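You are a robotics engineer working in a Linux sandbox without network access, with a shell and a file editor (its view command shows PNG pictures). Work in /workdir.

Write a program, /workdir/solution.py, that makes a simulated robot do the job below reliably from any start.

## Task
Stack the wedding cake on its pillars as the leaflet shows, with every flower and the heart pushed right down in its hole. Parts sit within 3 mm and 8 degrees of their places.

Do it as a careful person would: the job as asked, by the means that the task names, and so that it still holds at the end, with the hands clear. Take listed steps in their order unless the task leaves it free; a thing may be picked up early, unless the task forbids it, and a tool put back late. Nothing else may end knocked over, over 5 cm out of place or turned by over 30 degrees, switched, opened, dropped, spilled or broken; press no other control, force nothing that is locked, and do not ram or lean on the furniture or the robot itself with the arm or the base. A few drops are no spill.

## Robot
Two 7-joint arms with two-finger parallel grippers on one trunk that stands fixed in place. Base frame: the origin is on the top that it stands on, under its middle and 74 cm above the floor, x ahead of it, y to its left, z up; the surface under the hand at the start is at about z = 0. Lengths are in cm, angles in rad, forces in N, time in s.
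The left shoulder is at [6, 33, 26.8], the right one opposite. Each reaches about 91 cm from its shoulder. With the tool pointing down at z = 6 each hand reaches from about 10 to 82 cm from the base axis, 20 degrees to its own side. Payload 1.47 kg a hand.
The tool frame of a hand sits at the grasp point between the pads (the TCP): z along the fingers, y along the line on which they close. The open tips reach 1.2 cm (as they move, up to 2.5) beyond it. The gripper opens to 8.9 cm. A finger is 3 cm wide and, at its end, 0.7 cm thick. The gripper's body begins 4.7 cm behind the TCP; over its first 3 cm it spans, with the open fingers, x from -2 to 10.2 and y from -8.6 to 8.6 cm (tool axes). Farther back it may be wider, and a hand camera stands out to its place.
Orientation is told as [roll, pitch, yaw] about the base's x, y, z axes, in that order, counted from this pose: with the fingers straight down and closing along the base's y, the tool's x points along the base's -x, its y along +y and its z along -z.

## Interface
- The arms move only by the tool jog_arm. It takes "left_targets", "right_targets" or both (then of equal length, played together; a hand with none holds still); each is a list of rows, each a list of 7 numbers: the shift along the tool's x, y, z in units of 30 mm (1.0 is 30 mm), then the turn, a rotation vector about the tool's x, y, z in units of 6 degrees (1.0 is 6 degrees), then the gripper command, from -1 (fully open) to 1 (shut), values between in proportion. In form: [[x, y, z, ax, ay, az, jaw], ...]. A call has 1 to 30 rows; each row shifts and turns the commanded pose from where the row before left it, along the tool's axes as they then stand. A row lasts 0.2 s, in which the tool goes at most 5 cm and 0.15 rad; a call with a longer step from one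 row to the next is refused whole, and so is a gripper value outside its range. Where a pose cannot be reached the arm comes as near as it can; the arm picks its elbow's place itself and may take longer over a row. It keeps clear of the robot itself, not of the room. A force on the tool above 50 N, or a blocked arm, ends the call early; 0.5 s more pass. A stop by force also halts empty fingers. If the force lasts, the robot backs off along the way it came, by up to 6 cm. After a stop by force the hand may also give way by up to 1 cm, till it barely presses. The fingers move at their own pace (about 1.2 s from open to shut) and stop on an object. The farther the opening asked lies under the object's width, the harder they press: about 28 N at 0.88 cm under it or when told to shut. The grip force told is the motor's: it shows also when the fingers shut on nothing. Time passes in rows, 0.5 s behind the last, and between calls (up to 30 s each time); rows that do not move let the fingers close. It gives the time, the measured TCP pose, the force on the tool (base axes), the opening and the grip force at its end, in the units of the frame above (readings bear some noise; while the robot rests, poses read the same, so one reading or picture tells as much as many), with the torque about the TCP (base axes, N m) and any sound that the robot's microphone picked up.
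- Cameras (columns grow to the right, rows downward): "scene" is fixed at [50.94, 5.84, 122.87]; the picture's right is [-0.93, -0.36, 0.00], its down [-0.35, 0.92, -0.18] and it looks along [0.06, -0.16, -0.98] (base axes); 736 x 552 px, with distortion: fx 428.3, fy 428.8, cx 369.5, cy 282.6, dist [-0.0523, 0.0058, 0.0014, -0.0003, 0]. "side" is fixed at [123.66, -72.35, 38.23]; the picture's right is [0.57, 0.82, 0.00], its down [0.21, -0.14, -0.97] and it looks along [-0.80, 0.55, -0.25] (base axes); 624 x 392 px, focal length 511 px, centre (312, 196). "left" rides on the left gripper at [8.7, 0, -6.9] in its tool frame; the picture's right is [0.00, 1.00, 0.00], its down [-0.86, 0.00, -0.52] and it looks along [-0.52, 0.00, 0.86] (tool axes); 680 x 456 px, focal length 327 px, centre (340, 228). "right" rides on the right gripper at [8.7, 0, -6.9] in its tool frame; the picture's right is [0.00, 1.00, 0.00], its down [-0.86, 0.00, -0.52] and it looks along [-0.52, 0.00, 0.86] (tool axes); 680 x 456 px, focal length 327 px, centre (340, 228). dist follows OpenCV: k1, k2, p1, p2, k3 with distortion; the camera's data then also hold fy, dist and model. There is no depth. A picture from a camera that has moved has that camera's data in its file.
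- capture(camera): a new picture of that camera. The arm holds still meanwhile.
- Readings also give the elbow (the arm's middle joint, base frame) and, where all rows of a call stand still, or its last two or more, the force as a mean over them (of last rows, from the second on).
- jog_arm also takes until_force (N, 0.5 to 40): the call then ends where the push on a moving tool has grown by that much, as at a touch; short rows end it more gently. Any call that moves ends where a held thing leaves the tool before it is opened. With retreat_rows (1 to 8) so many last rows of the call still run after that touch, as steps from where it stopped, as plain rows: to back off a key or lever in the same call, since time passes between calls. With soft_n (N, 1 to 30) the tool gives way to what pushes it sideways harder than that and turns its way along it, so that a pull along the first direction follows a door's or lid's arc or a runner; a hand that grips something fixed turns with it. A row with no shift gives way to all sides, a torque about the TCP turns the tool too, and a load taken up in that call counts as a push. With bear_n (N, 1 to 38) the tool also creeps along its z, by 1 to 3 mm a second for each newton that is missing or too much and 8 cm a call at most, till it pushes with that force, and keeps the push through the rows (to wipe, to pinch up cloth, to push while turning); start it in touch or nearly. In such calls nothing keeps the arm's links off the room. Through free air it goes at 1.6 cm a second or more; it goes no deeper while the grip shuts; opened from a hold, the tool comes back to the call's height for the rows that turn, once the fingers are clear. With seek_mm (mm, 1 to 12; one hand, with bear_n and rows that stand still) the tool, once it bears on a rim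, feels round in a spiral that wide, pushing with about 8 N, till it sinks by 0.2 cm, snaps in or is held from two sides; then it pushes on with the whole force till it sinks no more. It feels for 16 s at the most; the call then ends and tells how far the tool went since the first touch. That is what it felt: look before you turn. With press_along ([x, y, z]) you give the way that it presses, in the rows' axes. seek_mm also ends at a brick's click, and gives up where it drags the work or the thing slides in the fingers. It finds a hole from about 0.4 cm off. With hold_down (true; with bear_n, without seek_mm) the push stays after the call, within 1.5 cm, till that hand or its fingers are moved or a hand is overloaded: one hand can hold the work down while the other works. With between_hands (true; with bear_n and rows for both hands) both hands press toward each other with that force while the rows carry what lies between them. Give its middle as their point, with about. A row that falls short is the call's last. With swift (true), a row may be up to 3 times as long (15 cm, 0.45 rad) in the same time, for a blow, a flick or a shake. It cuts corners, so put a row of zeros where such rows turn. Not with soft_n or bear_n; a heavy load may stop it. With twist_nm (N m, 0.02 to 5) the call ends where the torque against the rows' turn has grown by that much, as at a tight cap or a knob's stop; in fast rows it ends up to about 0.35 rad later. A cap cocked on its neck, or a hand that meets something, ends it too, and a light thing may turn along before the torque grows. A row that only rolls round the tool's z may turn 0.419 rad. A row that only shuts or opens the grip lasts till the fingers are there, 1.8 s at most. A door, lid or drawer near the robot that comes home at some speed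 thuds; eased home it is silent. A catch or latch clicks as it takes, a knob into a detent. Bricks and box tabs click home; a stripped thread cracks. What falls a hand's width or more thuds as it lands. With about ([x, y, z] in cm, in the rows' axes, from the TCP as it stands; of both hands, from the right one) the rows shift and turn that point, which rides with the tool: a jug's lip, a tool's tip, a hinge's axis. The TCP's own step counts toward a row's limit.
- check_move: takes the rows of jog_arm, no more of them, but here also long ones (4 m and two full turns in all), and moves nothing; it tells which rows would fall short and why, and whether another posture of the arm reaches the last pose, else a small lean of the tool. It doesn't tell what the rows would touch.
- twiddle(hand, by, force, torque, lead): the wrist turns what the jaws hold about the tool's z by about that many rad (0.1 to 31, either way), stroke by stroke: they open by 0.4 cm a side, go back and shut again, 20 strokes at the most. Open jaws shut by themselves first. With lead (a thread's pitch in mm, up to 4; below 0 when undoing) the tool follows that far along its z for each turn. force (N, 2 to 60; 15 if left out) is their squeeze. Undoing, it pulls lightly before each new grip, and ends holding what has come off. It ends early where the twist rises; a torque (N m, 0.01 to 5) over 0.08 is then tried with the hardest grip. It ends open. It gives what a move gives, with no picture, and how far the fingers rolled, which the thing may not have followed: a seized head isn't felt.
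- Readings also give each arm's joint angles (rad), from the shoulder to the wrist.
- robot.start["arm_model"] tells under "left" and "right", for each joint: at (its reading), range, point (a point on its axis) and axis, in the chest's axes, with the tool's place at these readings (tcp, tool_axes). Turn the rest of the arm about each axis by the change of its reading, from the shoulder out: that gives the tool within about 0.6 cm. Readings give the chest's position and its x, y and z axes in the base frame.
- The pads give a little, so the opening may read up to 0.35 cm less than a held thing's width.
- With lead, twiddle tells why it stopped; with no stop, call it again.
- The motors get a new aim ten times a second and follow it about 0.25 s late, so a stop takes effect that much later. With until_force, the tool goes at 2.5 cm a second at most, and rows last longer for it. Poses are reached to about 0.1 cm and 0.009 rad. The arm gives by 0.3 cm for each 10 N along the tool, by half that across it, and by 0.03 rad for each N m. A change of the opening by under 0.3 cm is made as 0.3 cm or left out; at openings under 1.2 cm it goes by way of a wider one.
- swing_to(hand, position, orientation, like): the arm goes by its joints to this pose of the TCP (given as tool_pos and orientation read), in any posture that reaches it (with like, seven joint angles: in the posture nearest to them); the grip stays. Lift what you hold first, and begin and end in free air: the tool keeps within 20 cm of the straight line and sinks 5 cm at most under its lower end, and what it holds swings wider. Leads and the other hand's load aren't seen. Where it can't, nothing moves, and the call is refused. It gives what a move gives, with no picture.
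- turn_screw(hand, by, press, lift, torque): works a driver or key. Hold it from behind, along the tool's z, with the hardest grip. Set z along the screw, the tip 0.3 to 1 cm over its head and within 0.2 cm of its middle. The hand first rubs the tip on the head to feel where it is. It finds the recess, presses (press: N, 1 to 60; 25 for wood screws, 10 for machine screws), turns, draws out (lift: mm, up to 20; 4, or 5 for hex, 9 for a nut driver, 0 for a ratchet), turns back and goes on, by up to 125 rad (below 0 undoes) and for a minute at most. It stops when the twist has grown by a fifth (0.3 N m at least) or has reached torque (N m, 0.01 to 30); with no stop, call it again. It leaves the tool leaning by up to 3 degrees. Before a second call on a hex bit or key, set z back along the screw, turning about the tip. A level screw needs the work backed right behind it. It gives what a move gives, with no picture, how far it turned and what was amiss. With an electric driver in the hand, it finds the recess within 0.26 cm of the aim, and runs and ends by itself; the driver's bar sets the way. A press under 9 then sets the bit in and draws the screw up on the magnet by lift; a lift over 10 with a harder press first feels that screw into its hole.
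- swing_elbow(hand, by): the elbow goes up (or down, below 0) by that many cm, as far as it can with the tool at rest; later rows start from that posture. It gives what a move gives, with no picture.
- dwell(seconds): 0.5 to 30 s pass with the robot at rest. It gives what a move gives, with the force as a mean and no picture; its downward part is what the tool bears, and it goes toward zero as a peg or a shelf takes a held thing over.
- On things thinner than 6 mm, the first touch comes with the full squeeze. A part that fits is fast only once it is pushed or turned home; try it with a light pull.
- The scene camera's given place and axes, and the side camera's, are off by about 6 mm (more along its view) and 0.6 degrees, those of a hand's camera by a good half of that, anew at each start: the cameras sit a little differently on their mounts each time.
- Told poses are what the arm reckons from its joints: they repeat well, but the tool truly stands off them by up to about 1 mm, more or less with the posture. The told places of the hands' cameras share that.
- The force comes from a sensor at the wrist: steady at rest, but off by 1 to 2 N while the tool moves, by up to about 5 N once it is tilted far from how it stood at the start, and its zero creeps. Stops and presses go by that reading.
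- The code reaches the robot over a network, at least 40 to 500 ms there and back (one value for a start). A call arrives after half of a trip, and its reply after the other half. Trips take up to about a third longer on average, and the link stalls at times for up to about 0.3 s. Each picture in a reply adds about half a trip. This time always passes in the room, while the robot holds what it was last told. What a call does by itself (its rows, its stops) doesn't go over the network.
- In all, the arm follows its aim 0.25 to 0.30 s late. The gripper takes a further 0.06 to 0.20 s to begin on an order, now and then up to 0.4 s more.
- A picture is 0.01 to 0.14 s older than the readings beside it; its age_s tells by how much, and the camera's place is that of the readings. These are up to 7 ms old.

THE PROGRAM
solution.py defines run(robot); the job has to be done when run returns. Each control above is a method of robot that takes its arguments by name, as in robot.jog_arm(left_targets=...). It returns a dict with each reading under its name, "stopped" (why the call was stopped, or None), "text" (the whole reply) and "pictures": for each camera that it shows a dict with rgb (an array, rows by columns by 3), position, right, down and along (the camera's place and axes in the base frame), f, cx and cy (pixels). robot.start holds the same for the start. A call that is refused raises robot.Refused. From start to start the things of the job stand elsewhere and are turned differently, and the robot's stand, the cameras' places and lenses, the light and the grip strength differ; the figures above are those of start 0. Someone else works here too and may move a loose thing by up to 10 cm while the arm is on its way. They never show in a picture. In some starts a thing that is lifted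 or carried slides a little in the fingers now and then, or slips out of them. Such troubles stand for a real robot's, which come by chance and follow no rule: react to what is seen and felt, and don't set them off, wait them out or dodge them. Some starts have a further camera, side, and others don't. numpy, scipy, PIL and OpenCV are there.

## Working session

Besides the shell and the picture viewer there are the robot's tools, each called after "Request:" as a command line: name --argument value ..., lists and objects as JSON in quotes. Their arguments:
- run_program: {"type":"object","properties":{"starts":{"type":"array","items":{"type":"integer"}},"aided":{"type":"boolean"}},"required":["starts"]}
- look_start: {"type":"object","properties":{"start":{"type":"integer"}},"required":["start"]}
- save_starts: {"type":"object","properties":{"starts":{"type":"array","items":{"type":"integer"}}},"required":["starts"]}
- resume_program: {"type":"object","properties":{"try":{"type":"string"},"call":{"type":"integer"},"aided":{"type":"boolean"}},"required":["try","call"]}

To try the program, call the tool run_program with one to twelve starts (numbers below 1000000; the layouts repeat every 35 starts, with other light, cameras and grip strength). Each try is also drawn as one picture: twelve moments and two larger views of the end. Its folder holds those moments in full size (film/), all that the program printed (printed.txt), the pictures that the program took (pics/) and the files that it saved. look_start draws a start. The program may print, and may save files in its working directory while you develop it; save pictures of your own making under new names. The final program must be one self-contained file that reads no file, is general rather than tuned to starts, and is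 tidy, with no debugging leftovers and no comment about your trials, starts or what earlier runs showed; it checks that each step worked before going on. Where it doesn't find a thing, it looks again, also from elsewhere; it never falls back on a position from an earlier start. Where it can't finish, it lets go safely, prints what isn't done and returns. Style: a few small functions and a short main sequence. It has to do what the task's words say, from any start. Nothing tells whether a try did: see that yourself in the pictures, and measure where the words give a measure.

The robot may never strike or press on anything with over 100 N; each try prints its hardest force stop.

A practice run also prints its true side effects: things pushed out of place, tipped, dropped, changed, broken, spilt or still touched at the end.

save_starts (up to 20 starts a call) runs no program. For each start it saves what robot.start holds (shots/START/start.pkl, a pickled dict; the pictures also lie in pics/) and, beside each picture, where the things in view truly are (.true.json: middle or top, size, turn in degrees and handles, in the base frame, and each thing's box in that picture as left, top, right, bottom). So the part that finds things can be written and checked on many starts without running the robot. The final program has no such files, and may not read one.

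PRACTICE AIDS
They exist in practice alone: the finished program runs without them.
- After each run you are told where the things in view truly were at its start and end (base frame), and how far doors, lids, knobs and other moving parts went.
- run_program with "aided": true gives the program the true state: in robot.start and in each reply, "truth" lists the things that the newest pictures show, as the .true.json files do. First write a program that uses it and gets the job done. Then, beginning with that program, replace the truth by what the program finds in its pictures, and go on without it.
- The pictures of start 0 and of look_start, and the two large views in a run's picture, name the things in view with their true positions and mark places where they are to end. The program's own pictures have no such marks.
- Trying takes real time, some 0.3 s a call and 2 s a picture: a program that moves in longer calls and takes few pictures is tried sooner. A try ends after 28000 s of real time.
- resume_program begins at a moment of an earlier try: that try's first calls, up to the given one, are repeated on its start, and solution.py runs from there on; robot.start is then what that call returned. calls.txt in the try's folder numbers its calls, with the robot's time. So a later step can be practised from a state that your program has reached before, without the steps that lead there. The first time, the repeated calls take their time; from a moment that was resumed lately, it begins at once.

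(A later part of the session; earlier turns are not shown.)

```bash
cd /workdir && ls && wc -l src/*.py && cat build.sh && cat src/a_kit.py
```

```text
__pycache__
build.sh
dev
geo.py
montage.py
pics
runs
shots
solution.py
src
start0
tmp
  172 src/a_kit.py
  290 src/b_arm.py
  292 src/c_see.py
   84 src/d_world.py
  281 src/e_parts.py
  146 src/f_tiers.py
   20 src/g_run.py
   46 src/z_dev.py
 1331 total
#!/bin/bash
cd /workdir && cat src/[a-g]_*.py src/z_dev.py "$@" > solution.py && python3 -m py_compile solution.py
"""Builds the pillared wedding cake that the leaflet shows. Lengths are in cm, angles in degrees."""
from dataclasses import dataclass, field
from functools import cache, cached_property
from itertools import combinations, permutations, product

import cv2
import numpy as np
from scipy.ndimage import map_coordinates
from scipy.optimize import least_squares
from scipy.spatial import Delaunay, cKDTree
from scipy.spatial.transform import Rotation

X, Y, UP = np.eye(3)


class Trouble(Exception):
    """A step could not be done."""


class Slip(Trouble):
    """The held part has left the hand."""


# ---------------------------------------------------------------- the kit

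@dataclass(frozen=True)
class Kind:
    """A sort of part that goes into a hole, tip first."""
    name: str
    colour: str
    length: float
    width: float    # where it is gripped
    head: float     # from its top to the middle of its head or cap
    bite: float     # how far the finger tips reach past that middle
    shank: float    # radius of its stem or shaft
    tip: float      # radius of the tapered end
    hole: float     # radius of its hole
    sink: float     # how deep it goes into a tier
    racked: float   # height of its tip in the rack


RED = Kind("large rose", "red", 4.7, 3.4, 0.85, 0.9, 0.33, 0.1, 0.35, 2.4, 1.2)
PURPLE = Kind("small rose", "purple", 4.3, 2.8, 0.65, 0.9, 0.33, 0.1, 0.35, 2.4, 1.2)
DAISY = Kind("daisy", "yellow", 4.0, 2.4, 0.45, 0.85, 0.33, 0.1, 0.35, 2.4, 1.2)
HEART = Kind("heart", "gold", 9.3, 0.65, 1.7, 1.5, 0.33, 0.1, 0.35, 2.4, 1.2)
LONG = Kind("long pillar", "white", 13.1, 2.25, 0.2, 2.7, 0.88, 0.45, 0.945, 7.45, 0.8)
SHORT = Kind("short pillar", "white", 11.5, 1.95, 0.2, 2.7, 0.72, 0.36, 0.78, 6.55, 0.8)
FLOWERS = (RED, PURPLE, DAISY)

RACK_TOP = 3.6
RACK_HALF = (11.8, 11.2)
RACK_SLOTS = [(kind, x, y) for y, row in ((8.4, (SHORT, LONG, LONG, LONG)), (2.8, (SHORT, RED, RED, RED)),
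                                          (-2.8, (SHORT, PURPLE, PURPLE, PURPLE)), (-8.4, (HEART, DAISY, DAISY, DAISY)))
              for x, kind in zip((9, 3, -3, -9), row)]
STAND_TOP = 4.0


def turn(axis, degrees):
    return Rotation.from_rotvec(np.multiply.outer(np.radians(degrees), axis)).as_matrix()


def heading(degrees):
    return turn(UP, degrees) @ X


def bearing(vector):
    return np.degrees(np.arctan2(vector[..., 1], vector[..., 0]))


def wrap(degrees, period=360):
    return (degrees + period / 2) % period - period / 2


def unit(vector):
    return vector / norm(vector)[..., None]


def norm(vector):
    return np.linalg.norm(vector, axis=-1)


def grid(*values):
    """Every combination of the values, as one array for each."""
    return [mesh.ravel().astype(float) for mesh in np.meshgrid(*values, indexing="ij")]


def ring(kind, radius, first):
    return [(kind, *radius * heading(first + 120 * k)[:2]) for k in range(3)]


def solid(at, low, high, radius=0.0, half=(0, 0), yaw=0.0):
    """An upright box with rounded corners; without `half` it is a cylinder."""
    return [at[0], at[1], low, high, radius, *half, np.radians(yaw)]


@dataclass(eq=False)
class Holder:
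    """A tier or the rack: a thing with holes for parts in its top."""
    name: str
    slots: list         # kind, x, y in its own frame
    height: float       # from its underside to its top
    radius: float = 0.0
    plate: float = 0.0  # radius of its plate
    base: np.ndarray = None
    yaw: float = 0.0
    front: float = 0.0  # the heart's direction in its own frame
    filled: set = field(default_factory=set)

    def hole(self, slot):
        return self.base + turn(UP, self.yaw) @ [*self.slots[slot][1:], self.height]

    def slots_for(self, kind):
        return [slot for slot, (wanted, _, _) in enumerate(self.slots) if wanted is kind]

    def part(self, slot):
        """The part of this slot as it stands when it is right down."""
        kind = self.slots[slot][0]
        depth = kind.sink if self.plate else self.height - kind.racked
        return Part(kind, self.hole(slot) - depth * UP, -UP, heading(self.yaw + self.front + 90))

    def solids(self):
        low = self.base[2]
        if self.plate:
            body = [solid(self.base, low, low + self.height, self.radius), solid(self.base, low, low + 1, self.plate)]
        else:
            body = [solid(self.base, 0, self.height, 0, RACK_HALF, self.yaw), solid(self.base, 0, 0.6, 0.7, RACK_HALF, self.yaw)]
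        return body + [piece for slot in self.filled for piece in self.part(slot).solids()]


@dataclass(eq=False)
class Part:
    """A part's pose, in the base frame or, while it is held, in the tool's."""
    kind: Kind
    tip: np.ndarray
    axis: np.ndarray            # from its top to its tip
    face: np.ndarray = None     # across the heart's faces

    def along(self, from_top):
        return self.tip - np.multiply.outer(self.kind.length - np.asarray(from_top), self.axis)

    @property
    def head(self):
        return self.along(self.kind.head)

    def moved(self, shift, rotation):
        return Part(self.kind, shift + rotation @ self.tip, rotation @ self.axis, rotation @ self.face)

    def balls(self):
        kind = self.kind
        shank = self.along(np.linspace(2, kind.length - kind.shank, 6))
        return np.r_[np.c_[shank, np.full(6, kind.shank)], [[*self.head, 2.3 if kind is HEART else kind.width / 2]]]

    def solids(self):
        kind, top = self.kind, self.along(0)
        if abs(self.axis[2]) < 0.7:
            rise = max(kind.width / 2, 0.5)
            return [solid((top + self.tip) / 2, self.head[2] - rise, self.head[2] + rise,
                          2.4 if kind is HEART else rise, (kind.length / 2 - rise, 0), bearing(self.axis))]
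        low, high = sorted((top[2], self.tip[2]))
        if kind is HEART:
            return [solid(top, low, high, 0.6, (0, 1.9), bearing(self.face))]
        return [solid(top, low, high, kind.width / 2)]


def new_kit():
    rack = Holder("rack", RACK_SLOTS, RACK_TOP)
    tiers = [Holder("bottom tier", ring(RED, 7.47, -90) + ring(LONG, 5.98, 90), 8.7, 10.0, 12.5),
             Holder("middle tier", ring(PURPLE, 5.16, -90) + ring(SHORT, 4.27, 90), 6.9, 7.5, 9.3),
             Holder("top tier", ring(DAISY, 3.08, -90) + [(HEART, 0, 0)], 6.2, 5.0, 6.8)]
    return rack, tiers
```

```bash
cd /workdir && cat src/b_arm.py
```

```text
# ---------------------------------------------------------------- arms

FULL_GAP = 8.87
TOOL_DOWN = np.diag([-1.0, 1.0, -1.0])
CAMERA_AT = np.array([8.7, 0.0, -6.9])
CAMERA_SLANT = 31.1
SLACK = 1.2                 # how much wider than a part the fingers open
EMPTIED = "left the tool"   # a stop that may also come after letting go


def tool(yaw, tilt=0.0):
    """Fingers down, camera looking toward `yaw`; a positive tilt leans the fingers that way too."""
    return turn(UP, yaw) @ turn(Y, -np.asarray(tilt)) @ TOOL_DOWN


def tip_reach(gap):
    """How far the finger tips stand beyond the TCP."""
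    return 5.5 * np.sqrt(1 - ((gap / 2 - 0.9) / 5.5) ** 2) - 3


def hand_balls(gap):
    """The hand as balls (x, y, z, radius) in the tool's frame."""
    tip, balls = tip_reach(gap), []
    for side in (-1, 1):
        for back, out, radius, span in ((0.2, 0.2, 0.2, 1.3), (0.2, 0.5, 0.2, 1.3), (1.1, 0.4, 0.4, 1.1), (2.2, 0.7, 0.7, 0.8),
                                        (3.4, 1.0, 0.9, 0.7), (4.8, 1.7, 1.2, 0.5), (6.4, 2.2, 1.4, 0.5), (8.4, 2.4, 1.7, 0.4)):
            balls += [(x, side * (gap / 2 + out), tip - back, radius) for x in (-span, 0, span)]
        balls += [(0, side, -6.7, 2), (0, side * 3.2, -6.7, 2), (0, side * 2, -11, 3.5), (-4, side, -10.3, 1.5),
                  (-4, side, -13, 1.5), (7.9, side * 0.8, -8.2, 1.3), (9.4, side * 0.8, -7.4, 1.3)]
    return np.array(balls + [(5, 0, -10.5, 1.2), (0, 0, -15, 4.2), (0, 0, -20, 4.8), (0, 0, -25, 5.2)])


def lowest(rotations, balls):
    """How far below the TCP the balls reach, for each rotation of the tool."""
    return (balls[:, 3] - rotations[..., 2, :] @ balls[:, :3].T).max(-1)


def clearance(centres, radii, solids):
    """The least distance between the balls of each pose and the solids."""
    x, y, low, high, radius, half_x, half_y, yaw = np.array(solids, np.float32).T
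    centres = centres.astype(np.float32)[..., None]
    dx, dy, z = centres[..., 0, :] - x, centres[..., 1, :] - y, centres[..., 2, :]
    u = np.abs(dx * np.cos(yaw) + dy * np.sin(yaw)) - half_x
    v = np.abs(dy * np.cos(yaw) - dx * np.sin(yaw)) - half_y
    side = np.hypot(u.clip(0), v.clip(0)) + np.maximum(u, v).clip(None, 0) - radius
    level = np.maximum(low - z, z - high)
    distance = np.hypot(side.clip(0), level.clip(0)) + np.maximum(side, level).clip(None, 0)
    return (distance.min(-1) - radii).min(-1)


def hand_room(positions, rotations, gap, solids):
    balls = hand_balls(gap)
    return clearance(positions[:, None] + balls[:, :3] @ rotations.swapaxes(1, 2), balls[:, 3], solids)


def rows_between(start, goal, jaw, step, count=None):
    """The rows of jog_arm for a straight move."""
    (p0, r0), (p1, r1) = start, goal
    spin = Rotation.from_matrix(r0.T @ r1).as_rotvec(degrees=True)
    count = count or int(max(norm(p1 - p0) / step, norm(spin) / (2 * step))) + 1
    frames = [r0 @ Rotation.from_rotvec(spin * k / count, degrees=True).as_matrix() for k in range(count)]
    return [[*map(float, frame.T @ (p1 - p0) / count / 3), *map(float, spin / count / 6), jaw] for frame in frames]


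class Chain:
    """An arm's kinematics, for many postures at once."""

    def __init__(self, start, name):
        model, axes = start["arm_model"][name], np.array(start["chest axes"])
        self.zero = np.array(model["at"])
        self.points = np.array(model["point"]) @ axes + start["chest position"]
        self.axes = unit(np.array(model["axis"]) @ axes)
        self.tcp = np.array(model["tcp"]) @ axes + start["chest position"]
        self.frame = Rotation.from_matrix((np.array(model["tool_axes"]) @ axes).T).as_matrix()
        self.low, self.high = np.array(model["range"]).T + np.array([[0.05], [-0.05]])
        self.high[0] = 1.7      # farther round, the shoulder meets the table's back panel
        self.low[3] = 0.3       # the elbow stays a little bent
        self.low[6], self.high[6] = -2.7, 2.7

    def forward(self, q):
        """Tool positions and rotations, and the joints' points and axes."""
        rotation, shift, points, axes = np.tile(np.eye(3), (len(q), 1, 1)), np.zeros((len(q), 3)), [], []
        for point, axis, angle in zip(self.points, self.axes, (q - self.zero).T):
            points.append(rotation @ point + shift)
            axes.append(rotation @ axis)
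            rotation = rotation @ turn(axis, np.degrees(angle))
            shift = points[-1] - rotation @ point
        return rotation @ self.tcp + shift, rotation @ self.frame, np.stack(points, 1), np.stack(axes, 1)

    def inverse(self, position, rotation, q, steps=30, elbow_up=0.0):
        """Postures near q for these poses, and whether each gets there."""
        for step in range(steps + 1):
            at, frame, points, axes = self.forward(q)
            error = np.c_[(position - at) / 30, Rotation.from_matrix(rotation @ frame.swapaxes(1, 2)).as_rotvec()]
            if step == steps:
                return q, norm(error) < 0.004
            jacobian = np.concatenate([np.cross(axes, at[:, None] - points) / 30, axes], 2)
            undo = jacobian @ np.linalg.inv(jacobian.swapaxes(1, 2) @ jacobian + 5e-4 * np.eye(6))
            wish = -q * [0, 0, 1, 0, 0.1, 0, 0] * elbow_up * (step < steps - 8)
            change = wish + np.einsum("nij,nj->ni", undo, error - np.einsum("nij,ni->nj", jacobian, wish))
            q = np.clip(q + change / np.maximum(1, np.abs(change).max(1) / 0.4)[:, None], self.low, self.high)

    def postures(self, position, rotation, side):
        """The most natural posture for each pose, and its awkwardness (inf where there is none)."""
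        swivel = side * np.radians(bearing(position - 24 * rotation[:, :, 2] - self.points[0]))
        seeds = np.array([[[q1, 0.1, 0, 1.6, q5, 1.2, q7] for q1 in swivel]
                          for q5, q7 in ((0, 0), (0, 2), (0, -2), (1.5, 0), (-1.5, 0))])
        count = len(seeds)
        q, reached = self.inverse(np.tile(position, (count, 1)), np.tile(rotation, (count, 1, 1)), seeds.reshape(-1, 7), 36, 0.5)
        cost = np.abs(q[:, 2]) + 0.2 * np.abs(q[:, 4]) + (np.abs(q[:, 6]) - 1.8).clip(0) + (0.7 - q[:, 3]).clip(0)
        cost = np.where(reached, cost, np.inf).reshape(count, -1)
        return q.reshape(count, -1, 7)[cost.argmin(0), np.arange(len(position))], cost.min(0)


class Arm:
    """One arm: its readings, its moves, and the choice of poses that keep clear of things."""

    def __init__(self, world, name):
        self.world, self.name = world, name
        self.side = 1 if name == "right" else -1
        self.chain = Chain(world.robot.start, name)
        self.shoulder = self.chain.points[0]
        self.asked = FULL_GAP
        self.load = None

    def read(self, what):
        return np.array(self.world.state[f"{self.name}_{what}"])

    @property
    def pose(self):
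        return self.read("tool_pos"), Rotation.from_euler("xyz", self.read("orientation")).as_matrix() @ TOOL_DOWN

    @property
    def gap(self):
        return float(self.read("finger_gap"))

    @property
    def jaw(self):
        return float(np.clip(1 - 2 * self.asked / FULL_GAP, -1, 1))

    def facing(self, point):
        """The tool's yaw that leaves the wrist in the middle of its range at this point."""
        return bearing(self.shoulder - point)

    def body(self, q):
        """Centres and radii of the balls of hand, load and links in each posture."""
        position, rotation, points, _ = self.chain.forward(q)
        balls = np.r_[hand_balls(self.gap), self.load.balls()] if self.load else hand_balls(self.gap)
        links = np.concatenate([np.linspace(points[:, 3], points[:, 4], 5, axis=1), points[:, 2:3]], 1)
        return (np.concatenate([position[:, None] + balls[:, :3] @ rotation.swapaxes(1, 2), links], 1),
                np.r_[balls[:, 3], np.full(6, 6.0)])

    def solids(self):
        (centres,), radii = self.body(self.read("joint angles")[None])
        balls = [*zip(centres, radii), ((centres[-1] + self.shoulder) / 2, 7)]
        return [solid(at, at[2] - radius, at[2] + radius, radius) for at, radius in balls if radius > 0.75]

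    def obstacles(self, without=None):
        return self.world.solids(without) + self.world.other(self).solids()

    def choose(self, positions, rotations, costs, back, gap, solids, least=0.1, wanted=1.2):
        """The best of these poses, each entered from `back` above it: its index and entry posture."""
        best, order = (np.inf,), np.argsort(costs)[:np.isfinite(costs).sum()]
        for batch in np.split(order, range(50, len(order), 100)):
            if not len(batch) or best[0] < costs[batch[0]] + 1:
                break
            room = np.min([hand_room(positions[batch] + rise * UP, rotations[batch], gap, solids) for rise in {0, back / 3, back}], 0)
            batch, room = batch[room > least], room[room > least]
            if len(batch):
                q, awkward = self.chain.postures(positions[batch], rotations[batch], self.side)
                links = clearance(self.body(q)[0][:, -6:], 6.0, solids)
                q, reached = self.chain.inverse(positions[batch] + back * UP, rotations[batch], q, 10)
                total = np.where(reached & (links > 0), costs[batch] + awkward + 2 * (wanted - np.minimum(room, links)).clip(0), np.inf)
                best = min(best, (total.min(), batch[total.argmin()], q[total.argmin()]), key=lambda option: option[0])
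        if np.isinf(best[0]):
            raise Trouble(f"the {self.name} hand has no room or reach there")
        return best[1:]

    def detours(self, start, goal):
        """Postures above and around the direct way."""
        seeds = np.repeat(np.linspace(start, goal, 3), 4, 0)
        position, rotation, _, _ = self.chain.forward(seeds)
        raised, _ = self.chain.inverse(position + np.outer(np.tile([5, 11, 19, 30], 3), UP), rotation, seeds, 12)
        high = [[q[0] + swivel, -0.5, 0, 1.7, 0, 1.5, q[6]] for q in (start, goal) for swivel in (0, -0.4)]
        aside = [q + [swivel, -0.15, 0, 0, 0, 0, 0] for q in (start, goal) for swivel in (-0.25, 0.25)]
        return np.clip([*raised, *high, *aside], self.chain.low, self.chain.high)

    def route(self, goal, refused):
        """The shortest list of postures that leads to `goal` clear of everything and of those refused."""
        start, solids, shares = self.read("joint angles"), self.obstacles(), np.linspace(0, 1, 21)
        nodes = np.array([start, goal] + [q for q in self.detours(start, goal) if all(norm(q - other) > 0.25 for other in refused)])
        room = clearance(*self.body(nodes), solids)

        @cache
        def tightness(a, b):
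            spare = clearance(*self.body(np.linspace(nodes[a], nodes[b], len(shares))), solids)
            wanted = np.minimum(2.5, np.minimum(room[a] + 8 * shares if a == 0 else 9, room[b] + 8 * (1 - shares) if b == 1 else 9))
            return 4 * (wanted - spare).max().clip(0) if spare.min() > min(room[a], room[b], 0.8) - 0.2 else np.inf

        def length(path):
            return sum(0.5 + norm(nodes[a] - nodes[b]) for a, b in zip(path, path[1:]))

        best = (np.inf,)
        for path in sorted(((0, *via, 1) for count in (0, 1, 2) for via in permutations(np.flatnonzero(room[2:] > 0.8) + 2, count)), key=length):
            if length(path) + tightness(*path[:2]) + tightness(*path[-2:]) * (len(path) > 2) < best[0]:
                best = min(best, (length(path) + sum(tightness(*leg) for leg in zip(path, path[1:])), path))
        if np.isinf(best[0]):
            raise Trouble(f"the {self.name} hand finds no clear way")
        return nodes[list(best[1][1:])]

    def move(self, control, **arguments):
        """Makes one moving call; tells why it stopped, if it did."""
        stopped = self.world.call(control, **arguments)["stopped"] or ""
        if self.load and self.gap < self.asked + 0.15:
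            part, self.load = self.load.moved(*self.pose), None
            raise Slip(f"a {part.kind.name} slipped out of the hand")
        return stopped

    def swing(self, q, pose=None, splits=2):
        """Goes to a posture by the joints; tells whether the robot agreed."""
        position, rotation = pose or [value[0] for value in self.chain.forward(q[None])[:2]]
        orientation = Rotation.from_matrix(rotation @ TOOL_DOWN).as_euler("xyz")
        for _ in range(2):
            try:
                stopped = self.move("swing_to", hand=self.name, position=position.tolist(), orientation=orientation.tolist(), like=q.tolist())
            except self.world.robot.Refused:
                return splits and self.swing((q + self.read("joint angles")) / 2, None, splits - 1) and self.swing(q, pose, splits - 1)
            if EMPTIED not in stopped:
                break
        if stopped and norm(self.pose[0] - position) > 1:
            raise Trouble(f"the {self.name} arm was stopped on its way")
        return True

    def travel(self, position, rotation, q):
        """Goes to a pose round whatever is in the way."""
        refused = []
        while norm(self.pose[0] - position) > 0.3 or norm(q - self.read("joint angles")) > 0.1:
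            *vias, goal = self.route(q, refused)
            blocked = next((via for via in vias if not self.swing(via)), None)
            if blocked is None and self.swing(goal, (position, rotation)):
                return
            refused.append(goal if blocked is None else blocked)
            if len(refused) > 2:
                raise Trouble(f"the {self.name} arm cannot swing there")

    def jog(self, position, rotation=None, step=2.5, **guard):
        """Moves straight; tells whether it met something."""
        for _ in range(4):
            rows = rows_between(self.pose, (position, self.pose[1] if rotation is None else rotation), self.jaw, step)
            stopped = self.move("jog_arm", **{f"{self.name}_targets": rows[:30]}, **guard)
            if EMPTIED not in stopped and (stopped or len(rows) <= 30):
                break
        return bool(stopped)

    def rise(self, by):
        self.jog(self.pose[0] + by * UP)

    def fingers(self, gap):
        if abs(gap - self.asked) > 0.15:
            self.asked = gap
            while EMPTIED in self.move("jog_arm", **{f"{self.name}_targets": [[0.0] * 6 + [self.jaw]]}):
                pass

    def let_go(self, rise):
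        self.load = None
        self.fingers(self.gap + SLACK)
        self.rise(rise)

    def aim_camera(self, at, distance, yaw, pitch):
        """Brings the hand's camera to look at a point, as nearly as it can from the way asked."""
        off_yaw, off_pitch, farther = grid(range(-90, 91, 15), (0, -12, 12, 25), (0, 6, 14))
        rotations = tool(yaw + off_yaw, 90 - pitch - off_pitch - CAMERA_SLANT)
        sights = rotations @ turn(Y, -CAMERA_SLANT) @ UP
        positions = at - rotations @ CAMERA_AT - sights * (distance + farther)[:, None]
        solids = self.obstacles()
        hidden = clearance(at - sights[:, None] * np.arange(4, distance, 1.5)[:, None], 0.5, solids) < 0
        costs = np.abs(off_yaw) / 30 + np.abs(off_pitch) / 15 + farther / 8 + 2 * hidden
        best, q = self.choose(positions, rotations, costs, 0, self.gap, solids, 2, 3.5)
        self.travel(positions[best], rotations[best], q)

    def look(self, at, distance, twist=0, pitch=85):
        self.aim_camera(at, distance, self.facing(at) + twist, pitch)
        return self.world.capture(self.name)

    def park(self):
        """Goes up and out to its own side."""
        at, rotation = self.shoulder + [34, -self.side * 3, 12], tool(180)
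        self.travel(at, rotation, self.chain.postures(at[None], rotation[None], self.side)[0][0])
```

```bash
cd /workdir && cat src/c_see.py
```

```text
# ---------------------------------------------------------------- pictures

SOCKET = 0.5    # radius of the socket in a pillar's cap


class View:
    """A picture with its camera; `mount` corrects the camera's told place and axes."""

    def __init__(self, camera, picture, mount):
        self.camera, self.picture, self.mount = camera, picture, mount
        self.focal = np.array([picture["f"], picture.get("fy", picture["f"])])
        self.centre = np.array([picture["cx"], picture["cy"]])
        self.dist = np.zeros(5) if picture.get("dist") is None else np.array(picture["dist"], float)
        self.rgb = cv2.GaussianBlur(np.asarray(picture["rgb"], np.float32), (0, 0), 0.7)
        self.grey = self.rgb.mean(2)
        self.found = {}

    @property
    def frame(self):
        axes = np.array([self.picture[axis] for axis in ("right", "down", "along")]).T
        return self.picture["position"] + axes @ self.mount[:3], axes @ Rotation.from_rotvec(self.mount[3:], degrees=True).as_matrix()

    def pixel(self, points):
        origin, axes = self.frame
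        local = (points - origin) @ axes
        x, y = np.moveaxis(local[..., :2] / local[..., 2:].clip(0.1), -1, 0)
        k1, k2, p1, p2, k3 = self.dist
        r2 = x * x + y * y
        gain = 1 + r2 * (k1 + r2 * (k2 + r2 * k3))
        bent = [x * gain + 2 * p1 * x * y + p2 * (r2 + 2 * x * x), y * gain + p1 * (r2 + 2 * y * y) + 2 * p2 * x * y]
        return np.stack(bent, -1) * self.focal + self.centre

    def rays(self, pixels):
        """Lines of sight, scaled to unit depth."""
        flat = ((pixels - self.centre) / self.focal).reshape(-1, 2)
        if len(flat):
            flat = cv2.undistortPoints(flat[:, None], np.eye(3), self.dist)[:, 0]
        return np.c_[flat, np.ones(len(flat))] @ self.frame[1].T

    def sample(self, image, points, outside=0.0):
        pixels = self.pixel(points)
        return map_coordinates(image, [pixels[..., 1], pixels[..., 0]], order=1, cval=outside)

    def shows(self, points):
        pixels = self.pixel(points)
        return ((pixels > 8) & (pixels < np.array(self.grey.shape[::-1]) - 8)).all(-1)

    @cached_property
    def tints(self):
        """How red and how blue each pixel is against green, without the picture's colour cast."""
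        logs = np.log(self.rgb + 10)
        tints = logs[..., ::2] - logs[..., 1:2]
        plain = (np.abs(tints).max(2) < 0.2) & (self.grey > 60)
        return np.moveaxis(tints - np.median(tints[plain], 0), 2, 0)

    @cached_property
    def greenness(self):
        return (-self.tints.max(0)).clip(0, 0.3)

    def mask(self, colour):
        red, blue = self.tints
        if colour in ("yellow", "gold"):
            return (red > 0.02) & ((red - blue) * np.sqrt(self.grey / 200) > 0.21)
        if colour == "red":
            return (red > 0.42) & (blue > -0.08)
        return (blue > 0.28) & (red > 0.03) & (red < blue)

    def blobs(self, colour):
        """Patches of a colour: their middles, and their longer and shorter radii, in pixels."""
        if colour not in self.found:
            if colour == "dark":
                masks = [self.grey < 0.72 * cv2.morphologyEx(self.grey, cv2.MORPH_CLOSE, np.ones((size, size))) for size in (11, 25, 57)]
            else:
                masks = [cv2.morphologyEx(np.uint8(self.mask(colour)), cv2.MORPH_CLOSE, np.ones((3, 3)))]
            found = []
            for outline in (line for mask in masks for line in cv2.findContours(np.uint8(mask), cv2.RETR_LIST, cv2.CHAIN_APPROX_NONE)[0]):
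                moments, area = cv2.moments(outline), -cv2.contourArea(outline, True)
                if area > 2:
                    spread = np.linalg.eigvalsh([[moments["mu20"], moments["mu11"]], [moments["mu11"], moments["mu02"]]])
                    radii = 2 * np.sqrt(spread[::-1].clip(0) / area)
                    if area > 0.8 * np.pi * radii.prod():
                        found.append([moments["m10"] / area, moments["m01"] / area, *radii + 0.5])
            self.found[colour] = np.reshape(found, (-1, 4))
        return self.found[colour]

    def spots(self, colour, height, radius):
        """Where round patches of this colour and size lie, if they are at this height."""
        blobs, origin = self.blobs(colour), self.frame[0]
        rays = self.rays(blobs[:, :2])
        depth = (height - origin[2]) / rays[:, 2]
        size = np.sqrt(blobs[:, 2] * blobs[:, 3]) * depth / self.focal[0] / radius
        return (origin + rays * depth[:, None])[(size > 0.6) & (size < 1.5) & (blobs[:, 2] < 2.2 * blobs[:, 3])]

    def spot_near(self, colour, point, radius, within):
        spots = self.spots(colour, point[2], radius)
        if len(spots) and norm(spots - point).min() < within:
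            return spots[norm(spots - point).argmin()]

    def hole_near(self, point, radius, within):
        """The exact middle of a hole, from its rim."""
        middle = self.spot_near("dark", point, radius, within)
        if middle is None:
            return None
        spokes, steps = heading(np.arange(0, 360, 10.0)), np.linspace(0.4, 1.7, 40) * radius
        for _ in range(2):
            profiles = self.sample(self.grey, middle + spokes[:, None] * steps[:, None])
            rim = steps[np.gradient(profiles, axis=1).argmax(1)]
            fit = least_squares(lambda v: spokes[:, :2] @ v[:2] + v[2] - rim, [0, 0, radius], loss="cauchy", f_scale=0.02)
            middle = middle + [*fit.x[:2], 0]
        return middle if np.median(np.abs(fit.fun)) < 0.04 else None

    def line_up(self, hole, radius):
        """Shifts the picture so that the hole near this point falls on it; tells whether there is one."""
        shifts = np.transpose(grid(*[np.linspace(-0.8, 0.8, 61)] * 2)) * self.focal / norm(hole - self.frame[0])
        spokes = heading(np.arange(0, 360, 20.0))
        inside, outside = (map_coordinates(np.log(self.grey + 10), (self.pixel(hole + r * spokes) + shifts[:, None]).T[::-1], order=1, mode="nearest")
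                           for r in (0.6 * radius, radius + 0.25))
        contrast = np.percentile(outside, 25, axis=0) - inside.mean(0)
        if contrast.max() < 0.2:
            return False
        self.centre = self.centre + np.average(shifts, 0, (contrast - 0.85 * contrast.max()).clip(0))
        return True

    def coloured(self, part):
        """The share of a flower's or the heart's head that shows its colour."""
        spokes = turn(unit(part.head - self.frame[0]), np.arange(0, 360, 30.0)) @ self.frame[1][:, 0]
        points = part.head + np.multiply.outer([0.2, 0.45, 0.7], spokes) * part.kind.width / 2
        return self.sample(np.float32(self.mask(part.kind.colour)), points).mean()

    def has(self, part):
        """Whether the part is seen to be at this pose."""
        if part.kind.colour != "white":
            return self.coloured(part) > 0.3
        return self.spot_near("dark", part.along(0), SOCKET, 0.5) is not None


def crossings(first, second, first_pixels, second_pixels):
    """Where pairs of lines of sight come nearest, and by how much they miss each other."""
    a, b, start, base = unit(first.rays(first_pixels)), unit(second.rays(second_pixels)), first.frame[0], second.frame[0] - first.frame[0]
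    normal = np.cross(a, b)
    s, t = ((np.cross(base, ray) * normal).sum(1) / (norm(normal) ** 2).clip(1e-9) for ray in (b, a))
    near, far = start + s[:, None] * a, start + base + t[:, None] * b
    return (near + far) / 2, np.where((s > 5) & (t > 5) & (norm(normal) > 0.12), norm(near - far), np.inf)


def heads(first, second, kind):
    """Places where both views show a patch of the colour and size of this kind's head."""
    patches = []
    for view in (first, second):
        _, _, stats, middles = cv2.connectedComponentsWithStats(cv2.morphologyEx(np.uint8(view.mask(kind.colour)), cv2.MORPH_CLOSE, np.ones((5, 5))))
        patches.append(np.c_[middles, np.sqrt(stats[:, 4] / np.pi)][1:][stats[1:, 4] > 15])
    pairs = np.reshape(list(product(*patches)), (-1, 2, 3))
    points, miss = crossings(first, second, pairs[:, 0, :2], pairs[:, 1, :2])
    sizes = np.array([pairs[:, k, 2] * ((points - view.frame[0]) @ view.frame[1][:, 2]) / view.focal[0] for k, view in enumerate((first, second))])
    sizes /= 1.8 if kind is HEART else kind.width / 2
    return points[(miss < 0.9) & (sizes.min(0) > 0.35) & (sizes.max(0) < 1.4) & (points[:, 2] > -0.5)]


def flower_at(head, kind, views):
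    """The pose of the flower whose head is about here, or None if it shows no stem."""
    rise = np.linspace(-1, 1, 1500)
    axes = heading(137.5 * np.arange(len(rise))) * np.sqrt(1 - rise ** 2)[:, None] + np.outer(rise, UP)
    stems = head + axes[:, None] * np.linspace(kind.head + 0.8, kind.length - kind.head, 8)[:, None]
    green = sum(np.sqrt(view.sample(cv2.dilate(view.greenness, np.ones((3, 3))), stems).mean(1)) for view in views) * (stems[:, -1, 2] > -0.5)
    best = green.argmax()
    log("  stem", kind.name, head.round(2), axes[best].round(2), green[best].round(2))
    if green[best] > 0.35:
        return refit(Part(kind, stems[best, -1], axes[best], X), views, 0.8)


def textured_points(first, second):
    """Points on printed or patterned things that both views show."""
    (here, looks), (there, others) = (cv2.SIFT_create(contrastThreshold=0.015).detectAndCompute(np.uint8(view.grey), None) for view in (first, second))
    if min(len(here), len(there)) < 2:
        return np.zeros((0, 3))
    pairs = [(*here[best.queryIdx].pt, *there[best.trainIdx].pt) for best, next_best in cv2.BFMatcher().knnMatch(looks, others, 2)
             if best.distance < 0.75 * next_best.distance]
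    points, miss = crossings(first, second, *np.split(np.reshape(pairs, (-1, 4)), 2, 1))
    points = points[miss < 0.6]
    return points[cKDTree(points).query_ball_point(points, 5, return_length=True) > 3]


def marks(holder):
    """What may be seen of each slot: its hole, or the top of its part. Yields slot, colour, point, radius."""
    for slot, (kind, _, _) in enumerate(holder.slots):
        yield slot, "dark", holder.hole(slot), kind.hole
        if kind in FLOWERS:
            yield slot, kind.colour, holder.part(slot).head, kind.width / 2
        elif kind is not HEART:
            yield slot, "dark", holder.part(slot).along(0), SOCKET


def locate(holder, views, level, near=None):
    """Finds the pattern of a holder whose underside is at `level`; tells whether it did."""
    model = Holder(holder.name, holder.slots, holder.height, holder.radius, holder.plate, level * UP)
    pairs = [(slot, *point[:2], *spot[:2]) for view in views for slot, colour, point, radius in marks(model)
             for spot in view.spots(colour, point[2], radius) if spot[2] < view.frame[0][2] and norm(spot) < 110]
    if not pairs:
        return False
    slots, own, seen = np.split(np.array(pairs), [1, 3], 1)
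    votes = []
    for yaw in range(0, 120 if holder.plate else 360, 2):
        centres = seen - own @ turn(UP, yaw)[:2, :2].T
        counts = cKDTree(centres).query_ball_point(centres, 0.7, return_length=True)
        if near is not None:
            counts *= norm(centres - near[:2]) < 13
        agree = norm(centres - centres[counts.argmax()]) < 0.7
        votes.append((counts.max() and len(set(slots[agree, 0])), counts.max() - centres[agree].std(0).sum(), yaw, agree))
    found, _, yaw, agree = max(votes, key=lambda vote: vote[:2])
    if found < (4 if holder.plate else 7):
        return False
    fit = least_squares(lambda v: (own[agree] @ turn(UP, v[2])[:2, :2].T + v[:2] - seen[agree]).ravel(), [*seen[agree].mean(0), yaw])
    holder.base = np.array([*fit.x[:2], level])
    holder.yaw += wrap(fit.x[2] - holder.yaw, 120 if holder.plate else 360)
    return True


def refine(holders, views, mounts=()):
    """Fits the holders' poses, and the mounts given, to the marks in the views."""
    sightings = []
    for view, holder in product(views, holders):
        for index, (_, colour, point, radius) in enumerate(marks(holder)):
            distance = norm(point - view.frame[0])
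            spot = view.hole_near(point, radius, 0.8) if colour == "dark" else view.spot_near(colour, point, radius, 0.8)
            if spot is not None and distance < 60:
                blur = 0.3 if point[2] == holder.hole(0)[2] else 0.3 + 30 / distance
                sightings.append((view, holder, index, view.pixel(spot), blur))

    def misses(values):
        for holder, (x, y, yaw) in zip(holders, values[:3 * len(holders)].reshape(-1, 3)):
            holder.base, holder.yaw = np.array([x, y, holder.base[2]]), yaw
        for mount, value in zip(mounts, values[3 * len(holders):].reshape(-1, 6)):
            mount[:] = value
        points = {holder: [mark[2] for mark in marks(holder)] for holder in holders}
        seen = [(view.pixel(points[holder][index]) - pixel) / blur for view, holder, index, pixel, blur in sightings]
        return np.concatenate(seen + [mount / 0.35 for mount in mounts] + [(values - first) / 20])

    first = np.concatenate([[*holder.base[:2], holder.yaw] for holder in holders] + list(mounts))
    misses(least_squares(misses, first, loss="soft_l1", max_nfev=25).x)


def occupancy(holder, views):
    """The slots whose part is seen, and the others whose hole is seen."""
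    slots = range(len(holder.slots))
    taken = {slot for view, slot in product(views, slots) if view.has(holder.part(slot))}
    holes = {slot for view, slot in product(views, slots) if view.spot_near("dark", holder.hole(slot), holder.slots[slot][0].hole, 0.5) is not None}
    return taken, holes - taken


def outline_score(view, kind, tips, axes):
    """How well the outline of the stem or shaft fits the picture, for each of many poses."""
    taper = 2.2 * kind.shank
    bare = kind.sink - 0.5 if kind in FLOWERS else kind.length - 4
    up = np.r_[np.linspace(0.25, 1, 4) * taper, np.linspace(taper, bare, 9)[1:]]
    radii = np.interp(up, [0, taper], [kind.tip, kind.shank])
    sight = unit(tips - view.frame[0])
    side = unit(np.cross(axes, sight))
    forward = np.cross(sight, side)
    middles = tips[:, None] - up[:, None] * axes[:, None]
    blur = 1.3 * norm(tips[0] - view.frame[0]) / view.focal[0]
    end = tips + kind.tip * np.abs((sight * axes).sum(1))[:, None] * forward
    edges = [(middles + sign * radii[:, None] * side[:, None], sign * side[:, None]) for sign in (-1, 1)] + [(end[:, None], forward[:, None])]
    scores = []
    for points, outward in edges:
        if kind in FLOWERS:
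            step = view.sample(view.greenness, points - blur * outward) - view.sample(view.greenness, points + blur * outward)
        else:
            step = norm(np.stack([view.sample(image, points - blur * outward) - view.sample(image, points + blur * outward)
                                  for image in (np.log(view.grey + 10), *view.tints)], -1))
        scores.append(np.sqrt(step.clip(0, 0.5) + 0.01).mean(1))
    return np.sqrt(scores[0] * scores[1]) + 0.25 * scores[2]


def refit(part, views, reach):
    """The pose near this one whose outline fits the views best; `reach` is how far it may be off."""
    kind, head, tip = part.kind, part.head, part.tip
    offsets = np.linspace(-1, 1, 25)
    at_head, at_tip = np.array(grid(offsets, offsets))[..., None]
    for scale in (reach, reach / 2, 0.2, 0.1):
        for view in views + [None] * (kind in FLOWERS):
            axis = unit(tip - head)
            if view:
                side = unit(np.cross(axis, tip - view.frame[0]))
                heads, tips = head + at_head * scale * side / 2, tip + at_tip * scale * side
            else:
                heads, tips = [end + np.outer(offsets * min(scale, 1), axis) for end in (head, tip)]
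            score = sum(outline_score(one, kind, tips, unit(tips - heads)) for one in ([view] if view else views))
            score -= 0.1 * norm(heads - part.head) + 0.02 * norm(tips - part.tip)
            head, tip = heads[score.argmax()], tips[score.argmax()]
    return Part(kind, tip, unit(tip - head), part.face)
```

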